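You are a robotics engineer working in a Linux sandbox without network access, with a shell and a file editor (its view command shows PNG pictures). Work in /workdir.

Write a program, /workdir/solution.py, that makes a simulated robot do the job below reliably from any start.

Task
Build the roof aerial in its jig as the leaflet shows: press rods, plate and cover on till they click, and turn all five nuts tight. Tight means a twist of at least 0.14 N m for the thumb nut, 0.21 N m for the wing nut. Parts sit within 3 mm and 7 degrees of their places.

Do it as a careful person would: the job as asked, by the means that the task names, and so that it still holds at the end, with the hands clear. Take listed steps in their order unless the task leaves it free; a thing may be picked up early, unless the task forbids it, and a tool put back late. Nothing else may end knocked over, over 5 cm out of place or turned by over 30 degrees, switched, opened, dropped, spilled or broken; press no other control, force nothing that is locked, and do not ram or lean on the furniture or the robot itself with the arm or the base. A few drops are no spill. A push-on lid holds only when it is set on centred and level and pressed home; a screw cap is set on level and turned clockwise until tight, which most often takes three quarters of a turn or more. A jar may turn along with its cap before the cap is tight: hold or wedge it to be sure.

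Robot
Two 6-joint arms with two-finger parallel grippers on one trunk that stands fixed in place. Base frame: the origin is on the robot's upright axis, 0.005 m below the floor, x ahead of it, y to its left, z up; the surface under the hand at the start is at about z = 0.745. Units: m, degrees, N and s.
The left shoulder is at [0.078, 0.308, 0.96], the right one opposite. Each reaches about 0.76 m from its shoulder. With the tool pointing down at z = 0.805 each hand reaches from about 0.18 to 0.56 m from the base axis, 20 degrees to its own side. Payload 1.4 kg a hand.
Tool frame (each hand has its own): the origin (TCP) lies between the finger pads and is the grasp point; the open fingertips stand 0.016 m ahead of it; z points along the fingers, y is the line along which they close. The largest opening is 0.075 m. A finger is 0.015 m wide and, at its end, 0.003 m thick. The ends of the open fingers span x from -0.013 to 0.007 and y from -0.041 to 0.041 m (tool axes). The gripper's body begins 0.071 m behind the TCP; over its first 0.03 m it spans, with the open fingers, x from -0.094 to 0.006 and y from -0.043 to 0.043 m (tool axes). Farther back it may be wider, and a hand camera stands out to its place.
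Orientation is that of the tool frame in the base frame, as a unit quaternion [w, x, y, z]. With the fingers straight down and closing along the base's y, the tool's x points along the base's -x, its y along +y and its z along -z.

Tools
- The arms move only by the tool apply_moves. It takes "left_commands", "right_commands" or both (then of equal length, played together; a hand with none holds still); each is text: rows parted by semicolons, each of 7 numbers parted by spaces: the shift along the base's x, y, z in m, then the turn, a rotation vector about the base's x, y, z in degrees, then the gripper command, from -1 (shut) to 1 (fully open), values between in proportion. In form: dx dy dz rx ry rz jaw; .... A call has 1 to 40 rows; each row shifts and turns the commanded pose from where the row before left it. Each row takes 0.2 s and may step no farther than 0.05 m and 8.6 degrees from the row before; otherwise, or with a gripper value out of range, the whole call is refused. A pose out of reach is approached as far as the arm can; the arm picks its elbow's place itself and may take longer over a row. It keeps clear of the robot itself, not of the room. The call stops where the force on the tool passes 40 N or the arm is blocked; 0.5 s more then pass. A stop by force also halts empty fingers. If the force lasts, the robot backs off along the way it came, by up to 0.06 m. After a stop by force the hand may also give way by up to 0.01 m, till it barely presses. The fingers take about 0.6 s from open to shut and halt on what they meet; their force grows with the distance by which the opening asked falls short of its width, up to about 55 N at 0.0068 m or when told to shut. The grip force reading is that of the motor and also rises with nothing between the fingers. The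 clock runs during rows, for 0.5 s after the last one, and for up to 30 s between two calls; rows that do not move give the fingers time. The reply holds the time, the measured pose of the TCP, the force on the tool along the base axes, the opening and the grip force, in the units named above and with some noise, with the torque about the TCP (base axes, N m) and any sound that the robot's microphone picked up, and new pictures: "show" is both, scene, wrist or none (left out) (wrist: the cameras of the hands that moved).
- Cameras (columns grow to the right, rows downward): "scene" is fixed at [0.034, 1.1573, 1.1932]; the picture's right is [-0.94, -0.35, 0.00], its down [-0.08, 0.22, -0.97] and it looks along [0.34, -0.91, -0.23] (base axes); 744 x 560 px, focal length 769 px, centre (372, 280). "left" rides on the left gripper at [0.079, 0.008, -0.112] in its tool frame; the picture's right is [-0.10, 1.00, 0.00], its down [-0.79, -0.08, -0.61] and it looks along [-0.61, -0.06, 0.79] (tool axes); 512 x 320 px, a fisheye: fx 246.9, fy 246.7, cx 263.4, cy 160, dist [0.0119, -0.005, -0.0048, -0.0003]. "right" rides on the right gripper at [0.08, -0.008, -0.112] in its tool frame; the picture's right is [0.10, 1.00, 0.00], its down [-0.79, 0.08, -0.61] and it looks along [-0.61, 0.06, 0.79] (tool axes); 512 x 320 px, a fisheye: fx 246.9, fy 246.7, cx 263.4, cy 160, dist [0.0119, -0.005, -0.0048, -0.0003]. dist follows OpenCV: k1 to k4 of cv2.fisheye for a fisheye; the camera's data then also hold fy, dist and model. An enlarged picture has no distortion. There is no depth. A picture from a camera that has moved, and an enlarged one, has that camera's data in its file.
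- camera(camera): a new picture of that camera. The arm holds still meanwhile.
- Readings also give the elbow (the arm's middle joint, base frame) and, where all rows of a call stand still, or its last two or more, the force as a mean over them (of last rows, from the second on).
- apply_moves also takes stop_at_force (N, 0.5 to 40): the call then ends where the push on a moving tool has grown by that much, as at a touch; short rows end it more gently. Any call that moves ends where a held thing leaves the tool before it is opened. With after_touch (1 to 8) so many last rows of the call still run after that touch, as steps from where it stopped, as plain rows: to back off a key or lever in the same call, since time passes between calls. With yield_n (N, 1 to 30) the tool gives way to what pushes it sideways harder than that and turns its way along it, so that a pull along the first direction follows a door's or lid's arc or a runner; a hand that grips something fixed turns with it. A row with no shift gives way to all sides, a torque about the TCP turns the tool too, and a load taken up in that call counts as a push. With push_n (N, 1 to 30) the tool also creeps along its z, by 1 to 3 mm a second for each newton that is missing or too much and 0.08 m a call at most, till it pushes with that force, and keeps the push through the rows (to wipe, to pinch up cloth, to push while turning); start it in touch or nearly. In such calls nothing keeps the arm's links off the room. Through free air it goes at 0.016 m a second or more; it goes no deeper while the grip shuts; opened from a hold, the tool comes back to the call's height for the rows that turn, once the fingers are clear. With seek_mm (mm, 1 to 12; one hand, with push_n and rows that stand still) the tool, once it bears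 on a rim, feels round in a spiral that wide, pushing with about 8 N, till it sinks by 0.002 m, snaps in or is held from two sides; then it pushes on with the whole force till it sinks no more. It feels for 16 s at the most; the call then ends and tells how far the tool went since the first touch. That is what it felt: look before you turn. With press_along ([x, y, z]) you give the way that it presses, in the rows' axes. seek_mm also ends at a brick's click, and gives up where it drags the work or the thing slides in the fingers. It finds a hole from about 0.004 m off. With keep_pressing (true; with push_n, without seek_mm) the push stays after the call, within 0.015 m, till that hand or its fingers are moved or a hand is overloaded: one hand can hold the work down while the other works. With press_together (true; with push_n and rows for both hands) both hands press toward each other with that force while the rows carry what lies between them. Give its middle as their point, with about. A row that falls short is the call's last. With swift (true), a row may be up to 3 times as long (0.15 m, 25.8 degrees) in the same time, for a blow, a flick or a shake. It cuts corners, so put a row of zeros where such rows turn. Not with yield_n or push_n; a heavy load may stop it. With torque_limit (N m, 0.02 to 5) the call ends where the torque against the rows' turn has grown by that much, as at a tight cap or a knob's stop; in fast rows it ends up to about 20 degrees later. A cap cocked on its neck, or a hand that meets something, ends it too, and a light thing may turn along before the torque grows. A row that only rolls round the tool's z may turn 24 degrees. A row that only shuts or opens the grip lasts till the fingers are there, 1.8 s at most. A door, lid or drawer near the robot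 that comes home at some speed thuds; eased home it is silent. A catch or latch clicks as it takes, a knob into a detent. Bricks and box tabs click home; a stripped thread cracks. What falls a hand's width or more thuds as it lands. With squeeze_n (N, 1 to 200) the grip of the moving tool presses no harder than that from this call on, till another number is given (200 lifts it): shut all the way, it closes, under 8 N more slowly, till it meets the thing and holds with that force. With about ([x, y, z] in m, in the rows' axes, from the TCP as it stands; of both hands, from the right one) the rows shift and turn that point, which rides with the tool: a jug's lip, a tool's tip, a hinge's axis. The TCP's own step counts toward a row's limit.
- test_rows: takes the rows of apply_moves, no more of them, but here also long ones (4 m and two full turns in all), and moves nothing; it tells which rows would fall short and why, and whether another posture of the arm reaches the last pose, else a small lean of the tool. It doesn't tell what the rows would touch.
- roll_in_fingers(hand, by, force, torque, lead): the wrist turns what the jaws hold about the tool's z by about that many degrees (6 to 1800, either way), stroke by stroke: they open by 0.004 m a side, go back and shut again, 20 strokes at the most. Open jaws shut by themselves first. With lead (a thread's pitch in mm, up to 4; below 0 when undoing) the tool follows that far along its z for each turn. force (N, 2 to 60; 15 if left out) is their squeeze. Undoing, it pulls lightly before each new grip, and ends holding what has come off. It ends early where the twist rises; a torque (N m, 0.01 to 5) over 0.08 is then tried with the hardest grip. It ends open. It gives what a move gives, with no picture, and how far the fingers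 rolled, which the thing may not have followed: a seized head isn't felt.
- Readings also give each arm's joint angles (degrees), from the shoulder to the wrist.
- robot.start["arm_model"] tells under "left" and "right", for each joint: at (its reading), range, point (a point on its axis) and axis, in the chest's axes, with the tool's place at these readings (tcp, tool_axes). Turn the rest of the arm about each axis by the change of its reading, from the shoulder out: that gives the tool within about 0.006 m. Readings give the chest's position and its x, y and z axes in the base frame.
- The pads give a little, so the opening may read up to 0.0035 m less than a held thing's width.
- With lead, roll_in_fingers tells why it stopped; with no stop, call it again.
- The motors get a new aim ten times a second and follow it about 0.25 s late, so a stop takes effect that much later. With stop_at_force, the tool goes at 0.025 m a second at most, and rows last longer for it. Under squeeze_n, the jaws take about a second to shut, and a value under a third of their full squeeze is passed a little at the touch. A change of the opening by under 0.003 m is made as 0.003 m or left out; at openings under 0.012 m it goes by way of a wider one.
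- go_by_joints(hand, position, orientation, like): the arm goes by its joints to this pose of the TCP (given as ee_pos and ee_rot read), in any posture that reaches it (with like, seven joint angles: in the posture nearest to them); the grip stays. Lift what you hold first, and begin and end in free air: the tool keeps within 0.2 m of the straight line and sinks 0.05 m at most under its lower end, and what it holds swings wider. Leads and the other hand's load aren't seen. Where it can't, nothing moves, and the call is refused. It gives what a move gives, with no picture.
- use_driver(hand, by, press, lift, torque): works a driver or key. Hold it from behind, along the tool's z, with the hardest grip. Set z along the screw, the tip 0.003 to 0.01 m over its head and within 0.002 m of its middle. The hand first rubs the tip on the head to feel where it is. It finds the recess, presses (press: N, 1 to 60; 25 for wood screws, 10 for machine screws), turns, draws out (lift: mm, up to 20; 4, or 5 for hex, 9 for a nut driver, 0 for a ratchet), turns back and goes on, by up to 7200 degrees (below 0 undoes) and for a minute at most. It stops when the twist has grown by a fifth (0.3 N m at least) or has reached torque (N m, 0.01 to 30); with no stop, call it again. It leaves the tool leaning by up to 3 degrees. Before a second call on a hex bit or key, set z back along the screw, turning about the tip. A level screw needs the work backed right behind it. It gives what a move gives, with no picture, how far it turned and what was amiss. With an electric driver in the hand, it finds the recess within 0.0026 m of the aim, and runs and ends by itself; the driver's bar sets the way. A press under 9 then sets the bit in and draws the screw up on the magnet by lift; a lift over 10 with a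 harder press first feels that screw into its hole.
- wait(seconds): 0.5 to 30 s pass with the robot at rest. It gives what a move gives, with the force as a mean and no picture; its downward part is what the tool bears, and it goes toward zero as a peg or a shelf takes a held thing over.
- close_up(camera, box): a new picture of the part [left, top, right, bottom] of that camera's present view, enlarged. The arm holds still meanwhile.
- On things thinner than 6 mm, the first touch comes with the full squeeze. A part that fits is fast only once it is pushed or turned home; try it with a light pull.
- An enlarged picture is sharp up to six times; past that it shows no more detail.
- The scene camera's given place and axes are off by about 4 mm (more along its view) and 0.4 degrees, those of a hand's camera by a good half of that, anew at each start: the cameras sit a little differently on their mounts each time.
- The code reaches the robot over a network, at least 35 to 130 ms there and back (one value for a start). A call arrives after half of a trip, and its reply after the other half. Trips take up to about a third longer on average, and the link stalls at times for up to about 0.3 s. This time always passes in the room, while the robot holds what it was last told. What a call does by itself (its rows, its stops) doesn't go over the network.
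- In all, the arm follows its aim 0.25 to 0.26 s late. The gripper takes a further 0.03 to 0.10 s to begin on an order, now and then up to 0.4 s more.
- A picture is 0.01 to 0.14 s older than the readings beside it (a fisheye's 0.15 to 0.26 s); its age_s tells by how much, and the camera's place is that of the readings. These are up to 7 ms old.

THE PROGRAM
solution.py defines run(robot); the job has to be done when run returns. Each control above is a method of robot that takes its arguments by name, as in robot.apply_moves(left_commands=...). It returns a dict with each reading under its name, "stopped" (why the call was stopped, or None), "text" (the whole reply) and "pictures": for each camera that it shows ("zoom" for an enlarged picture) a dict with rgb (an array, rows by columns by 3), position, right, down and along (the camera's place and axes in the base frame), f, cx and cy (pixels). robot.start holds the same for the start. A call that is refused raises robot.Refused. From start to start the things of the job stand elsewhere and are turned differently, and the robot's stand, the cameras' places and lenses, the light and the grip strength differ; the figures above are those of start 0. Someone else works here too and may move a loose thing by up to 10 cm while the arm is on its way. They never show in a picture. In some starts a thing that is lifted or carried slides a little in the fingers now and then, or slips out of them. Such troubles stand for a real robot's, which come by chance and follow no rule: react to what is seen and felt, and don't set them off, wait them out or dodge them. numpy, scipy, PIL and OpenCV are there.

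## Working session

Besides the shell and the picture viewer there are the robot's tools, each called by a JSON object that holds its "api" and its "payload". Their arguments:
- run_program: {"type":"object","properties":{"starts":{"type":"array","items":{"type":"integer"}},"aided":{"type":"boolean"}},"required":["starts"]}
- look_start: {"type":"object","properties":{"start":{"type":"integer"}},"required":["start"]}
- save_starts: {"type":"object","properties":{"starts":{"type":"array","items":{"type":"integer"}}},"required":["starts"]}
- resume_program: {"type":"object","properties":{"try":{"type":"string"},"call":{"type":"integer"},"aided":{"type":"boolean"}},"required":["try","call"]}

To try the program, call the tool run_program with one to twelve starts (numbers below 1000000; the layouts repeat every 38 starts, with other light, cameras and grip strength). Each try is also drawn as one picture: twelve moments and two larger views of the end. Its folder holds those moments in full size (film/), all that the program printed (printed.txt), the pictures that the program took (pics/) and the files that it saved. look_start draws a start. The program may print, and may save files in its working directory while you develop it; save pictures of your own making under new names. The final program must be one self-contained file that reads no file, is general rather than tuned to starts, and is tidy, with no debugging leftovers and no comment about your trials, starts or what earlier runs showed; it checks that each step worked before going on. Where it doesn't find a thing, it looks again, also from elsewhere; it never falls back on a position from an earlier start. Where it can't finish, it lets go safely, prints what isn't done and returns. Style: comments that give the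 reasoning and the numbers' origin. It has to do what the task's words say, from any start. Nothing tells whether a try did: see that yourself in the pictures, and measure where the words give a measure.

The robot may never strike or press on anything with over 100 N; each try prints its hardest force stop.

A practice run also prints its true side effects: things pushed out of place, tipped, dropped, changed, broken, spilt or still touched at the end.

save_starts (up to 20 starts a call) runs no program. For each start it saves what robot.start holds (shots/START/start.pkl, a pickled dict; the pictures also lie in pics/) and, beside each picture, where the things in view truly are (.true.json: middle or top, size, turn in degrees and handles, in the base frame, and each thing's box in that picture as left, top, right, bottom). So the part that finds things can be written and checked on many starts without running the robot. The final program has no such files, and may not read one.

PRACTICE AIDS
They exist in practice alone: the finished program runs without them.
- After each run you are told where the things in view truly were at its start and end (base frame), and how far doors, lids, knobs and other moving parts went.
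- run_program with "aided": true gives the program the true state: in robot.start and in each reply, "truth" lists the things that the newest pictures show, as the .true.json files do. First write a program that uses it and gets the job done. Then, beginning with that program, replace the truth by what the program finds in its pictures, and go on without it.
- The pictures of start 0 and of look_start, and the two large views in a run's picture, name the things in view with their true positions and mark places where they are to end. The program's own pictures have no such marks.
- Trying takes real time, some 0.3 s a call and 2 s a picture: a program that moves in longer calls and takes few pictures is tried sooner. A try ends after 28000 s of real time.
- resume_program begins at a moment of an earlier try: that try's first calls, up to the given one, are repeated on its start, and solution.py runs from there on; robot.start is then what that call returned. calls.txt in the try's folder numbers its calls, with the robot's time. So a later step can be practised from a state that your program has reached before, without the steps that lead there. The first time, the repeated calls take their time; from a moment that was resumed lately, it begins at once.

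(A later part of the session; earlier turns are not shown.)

{"api": "run_program", "payload": {"starts": [15,7,0,13], "aided": true}}

```text
start 15: the program ran to its end; ended at 1206 s after 946 calls; force stops 0; side effects: none; picture: runs/041_start15/film.png
truly, at the start (base frame, m): dipole loop middle [0.506, -0.319, 0.778], turned -91.0 degrees; balun board middle [0.647, 0.262, 0.779], turned -1.0 degrees; reflector grid middle [0.505, -0.398, 0.82], turned 89.0 degrees; nylon washer middle [0.428, -0.131, 0.774], turned -91.0 degrees; mast saddle middle [0.587, -0.192, 0.769], turned -91.0 degrees; mast strap middle [0.649, -0.193, 0.781], turned -91.0 degrees; short director rod middle [0.575, 0.496, 0.77], turned 45.0 degrees; short director rod middle [0.715, 0.314, 0.77], turned 35.0 degrees; medium director rod middle [0.428, 0.364, 0.775], turned -91.0 degrees; medium director rod middle [0.598, 0.401, 0.775], turned -91.0 degrees; medium director rod middle [0.387, 0.505, 0.77], turned -11.0 degrees; long director rod middle [0.428, 0.402, 0.775], turned -91.0 degrees; long director rod middle [0.599, 0.439, 0.775], turned -91.0 degrees; terminal plate middle [0.394, 0.29, 0.779], turned -87.0 degrees; thumb nut middle [0.469, 0.019, 0.77], turned -178.0 degrees; terminal cover middle [0.418, 0.102, 0.777], turned 34.0 degrees
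truly, at the end (base frame, m): dipole loop middle [0.51, -0.003, 0.817], turned -90.0 degrees; balun board middle [0.51, 0.019, 0.823], turned -91.0 degrees; reflector grid middle [0.508, -0.099, 0.852], turned -91.0 degrees; nylon washer middle [0.508, -0.119, 0.814], turned -165.0 degrees; mast saddle middle [0.506, -0.205, 0.815], turned -91.0 degrees; mast strap middle [0.507, -0.205, 0.831], turned -91.0 degrees; short director rod middle [0.513, 0.303, 0.809], turned -91.0 degrees; short director rod middle [0.512, 0.265, 0.809], turned -91.0 degrees; medium director rod middle [0.512, 0.227, 0.809], turned -91.0 degrees; medium director rod middle [0.511, 0.189, 0.809], turned -90.0 degrees; medium director rod middle [0.511, 0.151, 0.809], turned 89.0 degrees; long director rod middle [0.51, 0.113, 0.809], turned -91.0 degrees; long director rod middle [0.51, 0.075, 0.809], turned -91.0 degrees; terminal plate middle [0.509, 0.019, 0.813], turned -91.0 degrees; thumb nut middle [0.488, 0.019, 0.831], turned 60.0 degrees; thumb nut middle [0.53, 0.019, 0.831], turned 66.0 degrees

start 7: the program ran to its end; ended at 926 s after 720 calls; force stops 0; side effects: ae cover is still touched; picture: runs/041_start7/film.png
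truly, at the start (base frame, m): dipole loop middle [0.401, -0.272, 0.776], turned -83.0 degrees; balun board middle [0.464, 0.322, 0.777], turned 7.0 degrees; reflector grid middle [0.41, -0.351, 0.818], turned 97.0 degrees; nylon washer middle [0.299, -0.096, 0.772], turned -83.0 degrees; mast saddle middle [0.465, -0.137, 0.767], turned -83.0 degrees; mast strap middle [0.526, -0.129, 0.779], turned -83.0 degrees; short director rod middle [0.225, 0.47, 0.773], turned -83.0 degrees; short director rod middle [0.403, 0.415, 0.773], turned -83.0 degrees; medium director rod middle [0.409, 0.527, 0.768], turned -85.0 degrees; medium director rod middle [0.398, 0.453, 0.773], turned -83.0 degrees; medium director rod middle [0.209, 0.532, 0.768], turned 104.0 degrees; long director rod middle [0.229, 0.432, 0.773], turned -83.0 degrees; long director rod middle [0.528, 0.43, 0.768], turned 158.0 degrees; terminal plate middle [0.211, 0.304, 0.777], turned 116.0 degrees; thumb nut middle [0.437, 0.126, 0.768], turned -20.0 degrees; thumb nut middle [0.388, 0.131, 0.768], turned 55.0 degrees
truly, at the end (base frame, m): dipole loop middle [0.361, 0.038, 0.815], turned -84.0 degrees; balun board middle [0.359, 0.06, 0.821], turned 96.0 degrees; reflector grid middle [0.41, -0.351, 0.818], turned 97.0 degrees; nylon washer middle [0.298, -0.097, 0.772], turned -83.0 degrees; mast saddle middle [0.464, -0.137, 0.767], turned -83.0 degrees; mast strap middle [0.526, -0.13, 0.779], turned -83.0 degrees; short director rod middle [0.33, 0.305, 0.807], turned -83.0 degrees; short director rod middle [0.325, 0.342, 0.807], turned -83.0 degrees; medium director rod middle [0.339, 0.229, 0.807], turned 97.0 degrees; medium director rod middle [0.334, 0.267, 0.807], turned -83.0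 degrees; medium director rod middle [0.343, 0.192, 0.807], turned -83.0 degrees; long director rod middle [0.348, 0.154, 0.807], turned -83.0 degrees; long director rod middle [0.352, 0.116, 0.807], turned 97.0 degrees; terminal plate middle [0.359, 0.061, 0.811], turned 97.0 degrees; thumb nut middle [0.338, 0.058, 0.829], turned 42.0 degrees; thumb nut middle [0.38, 0.063, 0.829], turned 119.0 degrees
At the balun: the fingers missed it.
At the cover: it lies otherwise than it seemed.

start 0: the program ran to its end; ended at 1234 s after 1211 calls; force stops 0; side effects: none; picture: runs/041_start0/film.png
truly, at the start (base frame, m): dipole loop middle [0.465, -0.477, 0.773], turned -94.0 degrees; balun board middle [0.637, 0.095, 0.774], turned -4.0 degrees; reflector grid middle [0.459, -0.556, 0.815], turned 86.0 degrees; nylon washer middle [0.397, -0.285, 0.769], turned -94.0 degrees; mast saddle middle [0.553, -0.355, 0.764], turned -94.0 degrees; mast strap middle [0.615, -0.359, 0.775], turned -94.0 degrees; short director rod middle [0.429, 0.285, 0.77], turned -94.0 degrees; short director rod middle [0.72, 0.142, 0.765], turned -36.0 degrees; medium director rod middle [0.424, 0.209, 0.77], turned -94.0 degrees; medium director rod middle [0.596, 0.236, 0.77], turned -94.0 degrees; medium director rod middle [0.518, 0.317, 0.765], turned -93.0 degrees; long director rod middle [0.427, 0.247, 0.77], turned -94.0 degrees; long director rod middle [0.599, 0.274, 0.77], turned -94.0 degrees; terminal plate middle [0.363, 0.14, 0.774], turned -92.0 degrees; thumb nut middle [0.505, -0.167, 0.765], turned -77.0 degrees; thumb nut middle [0.413, -0.052, 0.765], turned -108.0 degrees
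truly, at the end (base frame, m): dipole loop middle [0.484, -0.164, 0.812], turned -94.0 degrees; balun board middle [0.486, -0.142, 0.818], turned 87.0 degrees; reflector grid middle [0.459, -0.556, 0.815], turned 86.0 degrees; nylon washer middle [0.397, -0.285, 0.769], turned -94.0 degrees; mast saddle middle [0.553, -0.355, 0.764], turned -94.0 degrees; mast strap middle [0.615, -0.359, 0.775], turned -94.0 degrees; short director rod middle [0.505, 0.142, 0.804], turned -94.0 degrees; short director rod middle [0.503, 0.104, 0.804], turned 86.0 degrees; medium director rod middle [0.5, 0.066, 0.804], turned -94.0 degrees; medium director rod middle [0.497, 0.028, 0.804], turned -94.0 degrees; medium director rod middle [0.495, -0.01, 0.804], turned -94.0 degrees; long director rod middle [0.492, -0.048, 0.804], turned 86.0 degrees; long director rod middle [0.49, -0.086, 0.804], turned 86.0 degrees; terminal plate middle [0.486, -0.142, 0.808], turned -94.0 degrees; thumb nut middle [0.507, -0.143, 0.825], turned -59.0 degrees; terminal cover middle [0.355, -0.076, 0.772], turned -34.0 degrees
At the short rod: the fingers missed it.
At the short rod: the fingers missed it.
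At the short rod: the fingers missed it.
At the medium rod: it has slipped from the fingers.
At the medium rod: it has fallen.
At the plate: it doesn't go on.
At the balun: the fingers missed it.

start 13: the program ran to its end; ended at 1375 s after 1052 calls; force stops 0; side effects: none; picture: runs/041_start13/film.png
truly, at the start (base frame, m): dipole loop middle [0.396, -0.425, 0.761], turned -92.0 degrees; balun board middle [0.548, 0.152, 0.762], turned -2.0 degrees; reflector grid middle [0.393, -0.504, 0.803], turned 88.0 degrees; nylon washer middle [0.321, -0.236, 0.757], turned -92.0 degrees; mast saddle middle [0.606, -0.385, 0.752], turned 93.0 degrees; mast strap middle [0.541, -0.303, 0.763], turned -92.0 degrees; short director rod middle [0.333, 0.335, 0.758], turned -92.0 degrees; short director rod middle [0.501, 0.412, 0.749], turned 88.0 degrees; medium director rod middle [0.331, 0.259, 0.758], turned -92.0 degrees; medium director rod middle [0.502, 0.292, 0.758], turned -92.0 degrees; medium director rod middle [0.289, 0.377, 0.753], turned -92.0 degrees; long director rod middle [0.332, 0.297, 0.758], turned -92.0 degrees; long director rod middle [0.626, 0.255, 0.753], turned -2.0 degrees; terminal plate middle [0.277, 0.14, 0.762], turned -2.0 degrees; thumb nut middle [0.515, -0.003, 0.753], turned 174.0 degrees; thumb nut middle [0.431, -0.041, 0.753], turned 10.0 degrees
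truly, at the end (base frame, m): dipole loop middle [0.404, -0.112, 0.8], turned -92.0 degrees; balun board middle [0.405, -0.09, 0.806], turned -92.0 degrees; reflector grid middle [0.402, -0.206, 0.835], turned -92.0 degrees; nylon washer middle [0.401, -0.227, 0.797], turned -152.0 degrees; mast saddle middle [0.398, -0.313, 0.798], turned 88.0 degrees; mast strap middle [0.398, -0.313, 0.813], turned -92.0 degrees; short director rod middle [0.414, 0.195, 0.792], turned -92.0 degrees; short director rod middle [0.413, 0.157, 0.792], turned 88.0 degrees; medium director rod middle [0.411, 0.119, 0.792], turned -92.0 degrees; medium director rod middle [0.41, 0.081, 0.792], turned -92.0 degrees; medium director rod middle [0.409, 0.043, 0.792], turned 88.0 degrees; long director rod middle [0.408, 0.005, 0.792], turned -92.0 degrees; long director rod middle [0.407, -0.033, 0.792], turned 88.0 degrees; terminal plate middle [0.405, -0.089, 0.796], turned -91.0 degrees; thumb nut middle [0.384, -0.089, 0.813], turned 160.0 degrees; terminal cover middle [0.405, -0.089, 0.811], turned -91.0 degrees
At the long rod: the fingers missed it.
At the long rod: it has moved.
At the wing nut: it doesn't come to lie handily.
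```

```bash
cd /workdir/dev; ./s.sh 041; cat s.sh; cat w.sh; cat v.sh
```

```text
== 041_start0 done 11 sinks 25 picks 28 unknown 1 tight-swings 0
[312 278s w433] MISHAP the fingers missed it
[322 293s w451] MISHAP the fingers missed it
[335 311s w475] MISHAP the fingers missed it
[499 518s w773] !! apply_moves ['stopped in row 12 (left hand): the held thing left the tool; the commanded pose is now the measured one']
[499 518s w773] MISHAP it has slipped from the fingers
[500 518s w774] MISHAP it has fallen
[542 548s w825] !! apply_moves ['the left forearm leant on something, up to 10 N']
[544 550s w832] !! apply_moves ['the left forearm leant on something, up to 19 N']
[545 552s w838] !! apply_moves ['the left forearm leant on something, up to 29 N']
[546 553s w845] !! apply_moves ['the left forearm leant on something, up to 28 N']
[547 555s w851] !! apply_moves ['the left forearm leant on something, up to 28 N']
[548 556s w855] !! apply_moves ['the left forearm leant on something, up to 26 N']
[549 559s w865] !! apply_moves ['the left forearm leant on something, up to 25 N']
[551 564s w879] !! apply_moves ['the left forearm leant on something, up to 13 N']
[884 957s w1478] MISHAP it doesn't go on
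[960 1048s w1606] MISHAP the fingers missed it
 raise GiveUp(f"the {step.kind} isn't to be found")
<run_path>.GiveUp: the thumb nut isn't to be found
== 041_start13 done 20 sinks 23 picks 37 unknown 0 tight-swings 3
[347 414s w587] MISHAP the fingers missed it
[349 418s w593] MISHAP it has moved
[1016 1320s w2219] MISHAP it doesn't come to lie handily
[1052 1375s w2329] FINISHED
== 041_start15 done 20 sinks 24 picks 30 unknown 0 tight-swings 3
[946 1206s w2056] FINISHED
== 041_start7 done 12 sinks 22 picks 22 unknown 0 tight-swings 1
[530 642s w952] MISHAP the fingers missed it
[626 778s w1271] MISHAP it lies otherwise than it seemed
 if time.time()>DEV.limit or os.path.exists('/workdir/STOP'): raise RuntimeError('time limit')
RuntimeError: time limit
#!/bin/bash
# s.sh RUN...: summary
for r in "$@"; do for d in /workdir/runs/$r*; do f=$d/out.txt; echo "== $(basename $d) done $(grep -c DONE $f) sinks $(grep -c ' seen ' $f) picks $(grep -c '   gap ' $f) unknown $(grep -c 'part .* False' $f) tight-swings $(grep 'swing' $f | grep -vc ' 22$')"
grep "MISHAP\|!!\|FINISHED\|Error\|GiveUp\|Refused" $f | grep -v "heard: snap'\]\|torque grew" | sed 's/  */ /g' | cut -c1-170; grep DONE $f | tr -d '[]' | awk '$(NF-2)>1.6 || $(NF)>2' ; done; done
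#!/bin/bash
# w.sh RUN FROM TO [exclude]: log between calls
awk -v a=$2 -v b=$3 '{n=substr($1,2)+0} /^\[/ && n>=a && n<=b' /workdir/runs/$1/out.txt | grep -v "${4:-zzzz}" | sed 's/ M \[[^]]*\]//; s/  */ /g; s/ [0-9]*s w[0-9]*\]/]/' | cut -c1-190
#!/bin/bash
# v.sh RUN [extra exclude]: condensed log
grep -v "blob\|  fit \|swing\|\] part \|fingers \(left\|right\)\|rough jig\|   lift${2:+\\|$2}" /workdir/runs/$1/out.txt | sed 's/ M \[[^]]*\]//; s/  */ /g' | cut -c1-200
```

```bash
cd /workdir/dev; ./w.sh 041_start0 300 345 "swing"; echo ......; ./w.sh 041_start0 485 560 "swing"
```

```text
[301] lift (array([0., 0., 3.]), array([ 0., 0., 41.])) -0.57
[303] fit 163 l jig sc 0.78 len 295 d [-1.1 -0.8 -0.3] [-0.1 0.1 0.1] sur 1.51
[303] fit 164 l short rod sc 0.8 len 260 d [-1. -0.1 -1.1] [0.3 0.1 0.6] sur 1.29
[303] end [-0.4 -0.3 1.3 0.2 0.3 0.2]
[303] DONE short rod [0.4 1.3 0.5]
[303] STEP 1 short rod
[303] plan short rod 13.7 left via [197.1 298.1 8.1] -> [-126.3 98.5 8. ] up 90 90 w 7.97 tip [-1.4 46.9 20.7] lean 41 41
[305] fit 165 l short rod sc 0.74 len 276 d [ 2.7 1.7 -2.6] [0.2 0.2 0.5] sur 3.13
[306] settle 0 [0.6 0.3 2.1]
[309] settle 2 [-0. 0.5 0.5]
[310] gap 0.0 7.97 42.8
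[312] MISHAP the fingers missed it
[312] plan short rod 13.95 left via [199.9 299.5 7.8] -> [-105. 379. 8.] up 90 90 w 7.74 tip [ -0.6 -48.9 19.7] lean 45 45
[314] fit 166 l short rod sc 0.68 len 130 d [-0.4 2.5 -0.5] [ 0.1 0.1 11.8] sur 3.1
[316] fit 167 l short rod sc 0.7 len 126 d [-1.5 -0.9 1. ] [-0. 0.2 -0.1] sur 3.5
[317] settle 0 [-0.9 -1. -0.9]
[319] settle 1 [0.4 0.3 0.3]
[320] gap 0.0 7.74 42.7
[322] MISHAP the fingers missed it
[322] plan short rod 13.48 left via [198.3 298.2 7.9] -> [-105. 379. 8.] up 90 90 w 7.74 tip [ -0.6 -48.9 19.7] lean 45 45
[324] fit 168 l short rod sc 0.58 len 154 d [ 0.7 1.8 -1. ] [ -0.3 -0.3 -14.3] sur None
[324] blob 169 [211. 294.] 0 None [('short rod', 0.58, 156, 87, 0)]
[326] fit 170 l short rod sc 0.67 len 131 d [ 3.7 -0.1 0.6] [ 0. 0.1 -0.6] sur 4.1
[328] settle 1 [ 1.3 -0. 2.9]
[332] settle 2 [ 2.7 -1. 6.5]
[333] gap 0.0 7.74 42.4
[335] MISHAP the fingers missed it
[335] plan short rod 13.76 left via [199.3 305.5 8. ] -> [-105. 379. 8.] up 90 90 w 7.97 tip [-1.4 46.9 20.7] lean 41 41
[337] fit 171 l short rod sc 0.77 len 287 d [-3.3 1.3 -1.5] [ 0. 0.1 -6.2] sur 2.83
[339] fit 172 l short rod sc 0.74 len 272 d [ 3.5 -0.9 1.2] [-0.4 -0.1 -0.9] sur 9.41
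[340] settle 0 [ 0.7 0.6 -0.2]
[342] settle 1 [ 0.1 0.9 -0.3]
[343] gap 6.5 7.97 55.5
[343] lift (array([0., 0., 3.]), array([ 0., 0., 41.])) -0.65
[345] fit 173 l short rod held sc 0.74 len 238 d [0.2 0.9 0.4] [-0.1 0.1 -0.1] sur 0.96
......
[487] !! apply_moves ['heard: snap']
[487] pressed 22 ['snap'] [-8.3 3.1 -8.4] [1.4, -0.9, 20.8]
[489] lift (array([0., 0., 3.]), array([ 0., 0., 41.])) -0.57
[491] fit 232 l jig sc 0.81 len 246 d [-0.2 -0.2 -1. ] [-0. -0. 0.] sur 1.7
[491] fit 233 l medium rod sc 0.78 len 209 d [-0.3 0.1 -0.1] [-0.1 0.1 -0. ] sur 1.0
[491] fit 234 l medium rod sc 0.79 len 270 d [-0.2 0. -0.7] [ 0.1 0.4 -0. ] sur 0.4
[491] end [-1.1 0.2 1.3 -0.2 0.3 0.2]
[491] DONE medium rod [1. 1.3 0.4]
[491] STEP 4 medium rod
[491] plan medium rod 6.63 left via [ 1. 467.7 8.1] -> [-105. -198. 1.7] up 90 12 w 7.88 tip [-4.3 24.8 18.7] lean 19 69
[493] fit 235 l medium rod sc 0.8 len 220 d [-0.1 0.5 -0. ] [-0. 0.3 -0.3] sur 1.49
[494] settle 0 [-1. 1.1 0.4]
[495] settle 0 [-0.3 -0.4 0.7]
[496] gap 6.5 7.88 55.5
[496] lift (array([0., 0., 3.]), array([ 0., 0., 41.])) -0.57
[498] fit 236 l medium rod held sc 0.77 len 89 d [-0.1 -0.1 0.9] [-0.5 0.1 0.1] sur 1.02
[499] !! apply_moves ['stopped in row 12 (left hand): the held thing left the tool; the commanded pose is now the measured one']
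[499] MISHAP it has slipped from the fingers
[500] MISHAP it has fallen
[503] fit 237 l jig sc 0.8 len 337 d [-0.7 -0.1 1.1] [ 0.1 0. -0. ] sur 2.25
[505] blob 238 [144. 271.] 6 None [('thumb nut', 0.12, 141, 32, 12)]
[506] blob 239 [ -8. 285.] 6 None [('thumb nut', 0.34, 131, 76, 0)]
[507] blob 240 [ -5. 199.] 7 None [('thumb nut', 0.14, 56, 89, 0)]
[509] fit 241 l jig sc 0.81 len 311 d [ 0.1 -1.2 -0.3] [-0.1 -0. 0. ] sur 2.02
[511] blob 242 [180. 66.] 21 None [('thumb nut', 0.27, 168, 92, 0)]
[512] blob 243 [ -8. 285.] 6 None [('thumb nut', 0.42, 118, 94, 0)]
[513] blob 244 [180. 115.] 15 None [('thumb nut', 0.39, 175, 100, 0)]
[514] blob 245 [ -2. 199.] 9 None [('thumb nut', 0.02, 22, 16, 0)]
[515] blob 246 [-81. 20.] 9 None [('thumb nut', 0.33, 104, 94, 0)]
[517] fit 247 l jig sc 0.8 len 415 d [-1.3 0.6 0.3] [0.1 0. 0.1] sur 2.47
[519] blob 248 [ -9. 199.] 14 None [('thumb nut', 0.18, 126, 35, 0)]
[520] blob 249 [ -6. 285.] 7 None [('thumb nut', 0.43, 118, 84, 0)]
[522] fit 250 l jig sc 0.83 len 255 d [-0.4 -0.7 0.1] [ 0. -0. 0.] sur 1.48
[524] blob 251 [131. 214.] 17 None [('thumb nut', 0.26, 142, 47, 0)]
[525] blob 252 [132. 269.] 16 None [('thumb nut', 0.31, 137, 60, 5)]
[527] fit 253 l jig sc 0.79 len 302 d [-1.9 0.6 -1.2] [0.1 0.1 0.1] sur 3.32
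[529] blob 254 [-162. 195.] 16 None [('thumb nut', 0.35, 141, 72, 0)]
[530] blob 255 [-128. 216.] 12 None [('thumb nut', 0.43, 121, 95, 1)]
[532] fit 256 l jig sc 0.8 len 514 d [-0.5 0.3 -0.3] [ 0. 0. -0.1] sur 1.42
[534] blob 257 [ 58. 390.] 0 None [('medium rod', 0.79, 322, 100, 0), ('short rod', 0.52, 313), ('long rod', 0.49, 333)]
[534] plan medium rod 7.25 left via [ 57. 380.3 8.2] -> [-85. 442. 1.7] up 90 12 w 7.88 tip [ -4.4 -51. 18.7] lean 10 68
[536] fit 258 l medium rod sc 0.78 len 101 d [ 1.5 -0.1 -0.1] [0.1 0.3 0.1] sur 1.76
[537] settle 0 [-1.1 0.8 -1.5]
[538] settle 0 [-0.5 0.1 -0.2]
[539] gap 6.7 7.88 55.1
[539] lift (array([-5.7, -5.7, 3. ]), array([-5.7, -5.7, 41. ])) -0.57
[541] fit 259 l medium rod held sc 0.72 len 38 d [0.6 0.5 1.9] [ 0.3 -1. 0.3] sur 0.98
[542] !! apply_moves ['the left forearm leant on something, up to 10 N']
[543] fit 260 l medium rod held sc 0.74 len 38 d [ 0.8 -1.1 1. ] [ 0.1 -0.9 -0.2] sur 1.33
[544] !! apply_moves ['the left forearm leant on something, up to 19 N']
[545] !! apply_moves ['the left forearm leant on something, up to 29 N']
[546] !! apply_moves ['the left forearm leant on something, up to 28 N']
[547] !! apply_moves ['the left forearm leant on something, up to 28 N']
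[547] settle 1 [ 6.2 -3.6 41.7]
[547] down [ 6.2 -3.6 41.7 -0.1 0. -0. ] F [-1.6, 0.6, 5.7] gap 6.7
[548] !! apply_moves ['the left forearm leant on something, up to 26 N']
[549] !! apply_moves ['the left forearm leant on something, up to 25 N']
[550] fit 261 l medium rod sc 0.36 len 174 d [-8.3 5.3 -0.1] [ 0.1 -0.1 -0.2] sur None
[550] blob 262 [-85. 442.] 0 None [('medium rod', 0.6, 181, 93, 0)]
[550] plan medium rod 5.78 left via [-92.5 444.2 8. ] -> [ -95. -118. 1.7] up 90 12 w 7.88 tip [-4.4 26. 18.7] lean 10 68
[551] !! apply_moves ['the left forearm leant on something, up to 13 N']
[552] fit 263 l medium rod sc 0.74 len 282 d [0.7 3.9 0.4] [-0.1 -0.2 0.8] sur 3.94
[553] settle 0 [-0.8 1.3 -1.8]
[555] settle 1 [-0. 0.1 -0.4]
[556] gap 6.7 7.88 55.1
[556] lift (array([0., 0., 3.]), array([ 0., 0., 41.])) -0.57
[558] fit 264 l medium rod held sc 0.74 len 231 d [-0.5 0. 0.7] [-0.1 -0.6 0.5] sur 1.01
[560] fit 265 l medium rod held sc 0.72 len 231 d [-0.1 0.4 0.1] [-0.7 -0.5 0.3] sur 1.05
```

```bash
cd /workdir/dev; cat src/80_handle.py
```

```text
# ----------------------------------------------------------------------------
# Taking parts up and letting them go
# ----------------------------------------------------------------------------

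class Handler(Surveyor):
    def lose(self, thing, why):
        if thing.holder:
            self.let_go(thing)
        thing.known, self.lost = False, thing
        raise Mishap(why)

    def find_again(self, arm, thing):
        """Measures a loose part from close by, without trusting how it was turned."""
        middle = thing.middle()
        picture = self.close_up(arm, at(thing.pose(), thing.shape.corners))
        if self.measure(arm, picture, thing, CONVINCING):
            return
        for anyhow in (False, True):
            for fit in self.recognise(arm, picture, thing.kind, middle, 10, thing, anyhow):
                DEV.blob(middle, 0, None, [fit], fit)  #dev
                if fit.score > CONVINCING - 0.07:
                    return self.adopt(arm, thing, fit)
        self.lose(thing, "it has moved")

    def measure_hold(self, thing):
        """Measures how a part sits in the fingers; tells whether that worked."""
        if self.look(thing.holder, thing):
            return True
        thing.place.loosen(9 * covariance(SLIP, inv(thing.place.value)))
        return self.look(thing.holder, thing, 20)

    def pick(self, thing, move):
        arm, grip = move.arm, move.grip
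        planner = Planner(self, thing)
        back = shift(0, 0, -STANDOFF)
        P = thing.pose()
        arm.opening, _ = planner.opening(arm, P, grip)
        for _ in range(3):
            before = P @ grip.T
            self.travel(arm, before @ back)
            self.find_again(arm, thing)
            P = thing.kind.nearest(thing.pose(), P)
            thing.place.reset(thing.place.estimate() @ (inv(thing.pose()) @ P), about(0, 0))
            change = as_six(inv(before) @ P @ grip.T)
            if (norm(change[3:]) > 20 or norm(change[:3]) > 25
                    or self.clearance(P @ grip.T, arm.opening, planner.cloud, -99) < -1.5):
                raise Mishap("it lies otherwise than it seemed")
            if norm(change[:2]) < 6:
                break
        T = P @ grip.T
        arm.glide(T @ shift(0, 0, -14))
        arm.settle(T @ shift(0, 0, -14), (arm.opening - grip.width) / 2 - 1.5, 3)
        arm.glide(T, pace=7)
        arm.settle(T, 1.3, 1.0, tries=3)
        arm.jaws(0)
        DEV.say("   gap", arm.gap, grip.width, arm.reply[arm.side + "_grasp_force"])  #dev
        if not arm.grips(grip):
            arm.jaws(grip.width + 10)
            arm.glide(T @ back)
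            thing.place.loosen(thing.level_spread(STRAY))
            raise Mishap("the fingers missed it")
        # Closing, the fingers draw the part to their middle and square it up.
        hold = inv(arm.pose()) @ P
        hold[1, 3] -= at(hold @ grip.T, Z * 10)[1]
        thing.holder, arm.held = arm, thing
        if thing.kind.propped:
            self.rests = np.r_[self.rests, at(P, thing.shape.cloud[::5])]
        thing.place.reset(hold, covariance([1, 0.5, 1, 1.5, 2, 1.5], inv(hold) @ shift(0, 0, 10)))
        self.lift(arm, planner.cloud)
        self.measure_hold(thing)

    def lift(self, arm, cloud):
        """Draws the hand and what it holds away, by the way that leaves them the most room."""
        T = arm.pose(arm.goal)
        cloud = cloud[norm(cloud - T[:3, 3], axis=1) < 230]

        def room(offset):
            moved = shift(*offset) @ T
            room = self.clearance(moved, arm.gap if arm.held else arm.opening, cloud, -99)
            if arm.held:
                points = at(inv(moved @ arm.held.place.value), cloud)
                points = points[norm(points - arm.held.shape.middle, axis=1) < arm.held.shape.radius + 6]
                room = min(room, arm.held.shape.distance(points).min(initial=99))
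            return min(room, 5)

        ways = [(first, first + away * STANDOFF)
                for first in [3 * Z, -3 * T[:3, 2]] + [3 * Z + 8 * level(a) for a in range(0, 360, 45)] * bool(arm.held)
                for away in (Z, unit(Z - T[:3, 2]), -T[:3, 2])]
        best = -np.inf
        for first, last in ways:
            merit = -sum(np.exp(-room(first + (last - first) * t) / 2) for t in np.linspace(0, 1, 7))
            if merit > best + 0.3:
                best, way = merit, (first, last)
            if best > -1:
                break
        DEV.say("   lift", way, best)  #dev
        arm.glide(*(shift(*offset) @ T for offset in way))

    def let_go(self, thing, side=5):
        arm = thing.holder
        thing.place.reset(arm.tool() @ thing.place.estimate(), about(0.5, 1))
        thing.holder = arm.held = None
        arm.jaws(arm.gap + 1.5 + 2 * side)

    def set_down(self, thing, target):
        """Puts the held part on the mat; if it leans a little, it rocks upright."""
        arm, kind = thing.holder, thing.kind

        def tool(height):
            return shift(0, 0, height) @ target @ inv(thing.place.value)

        self.travel(arm, tool(25))
        sure = self.measure_hold(thing)
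        arm.glide(tool(6))
        if sure:
            arm.glide(tool(0), touching=True)
            arm.settle(tool(0), 4, 0.8, tries=2)
        DEV.rel("down", thing, target)  #dev
        self.let_go(thing)
        up = min((rest[2, :3] for rest in kind.rests), key=lambda up: angle(up, target[2, :3]))
        rocked = turn(unit(np.cross(up, target[2, :3])) * angle(up, target[2, :3]))
        thing.place.reset(kind.grounded(target @ rocked), about(0, 0))
        thing.place.loosen(thing.level_spread(STRAY))
        arm.glide(arm.pose(arm.goal) @ shift(0, 0, -12), shift(0, 0, 12) @ arm.pose(arm.goal) @ shift(0, 0, -STANDOFF))
        self.find_again(arm, thing)
```

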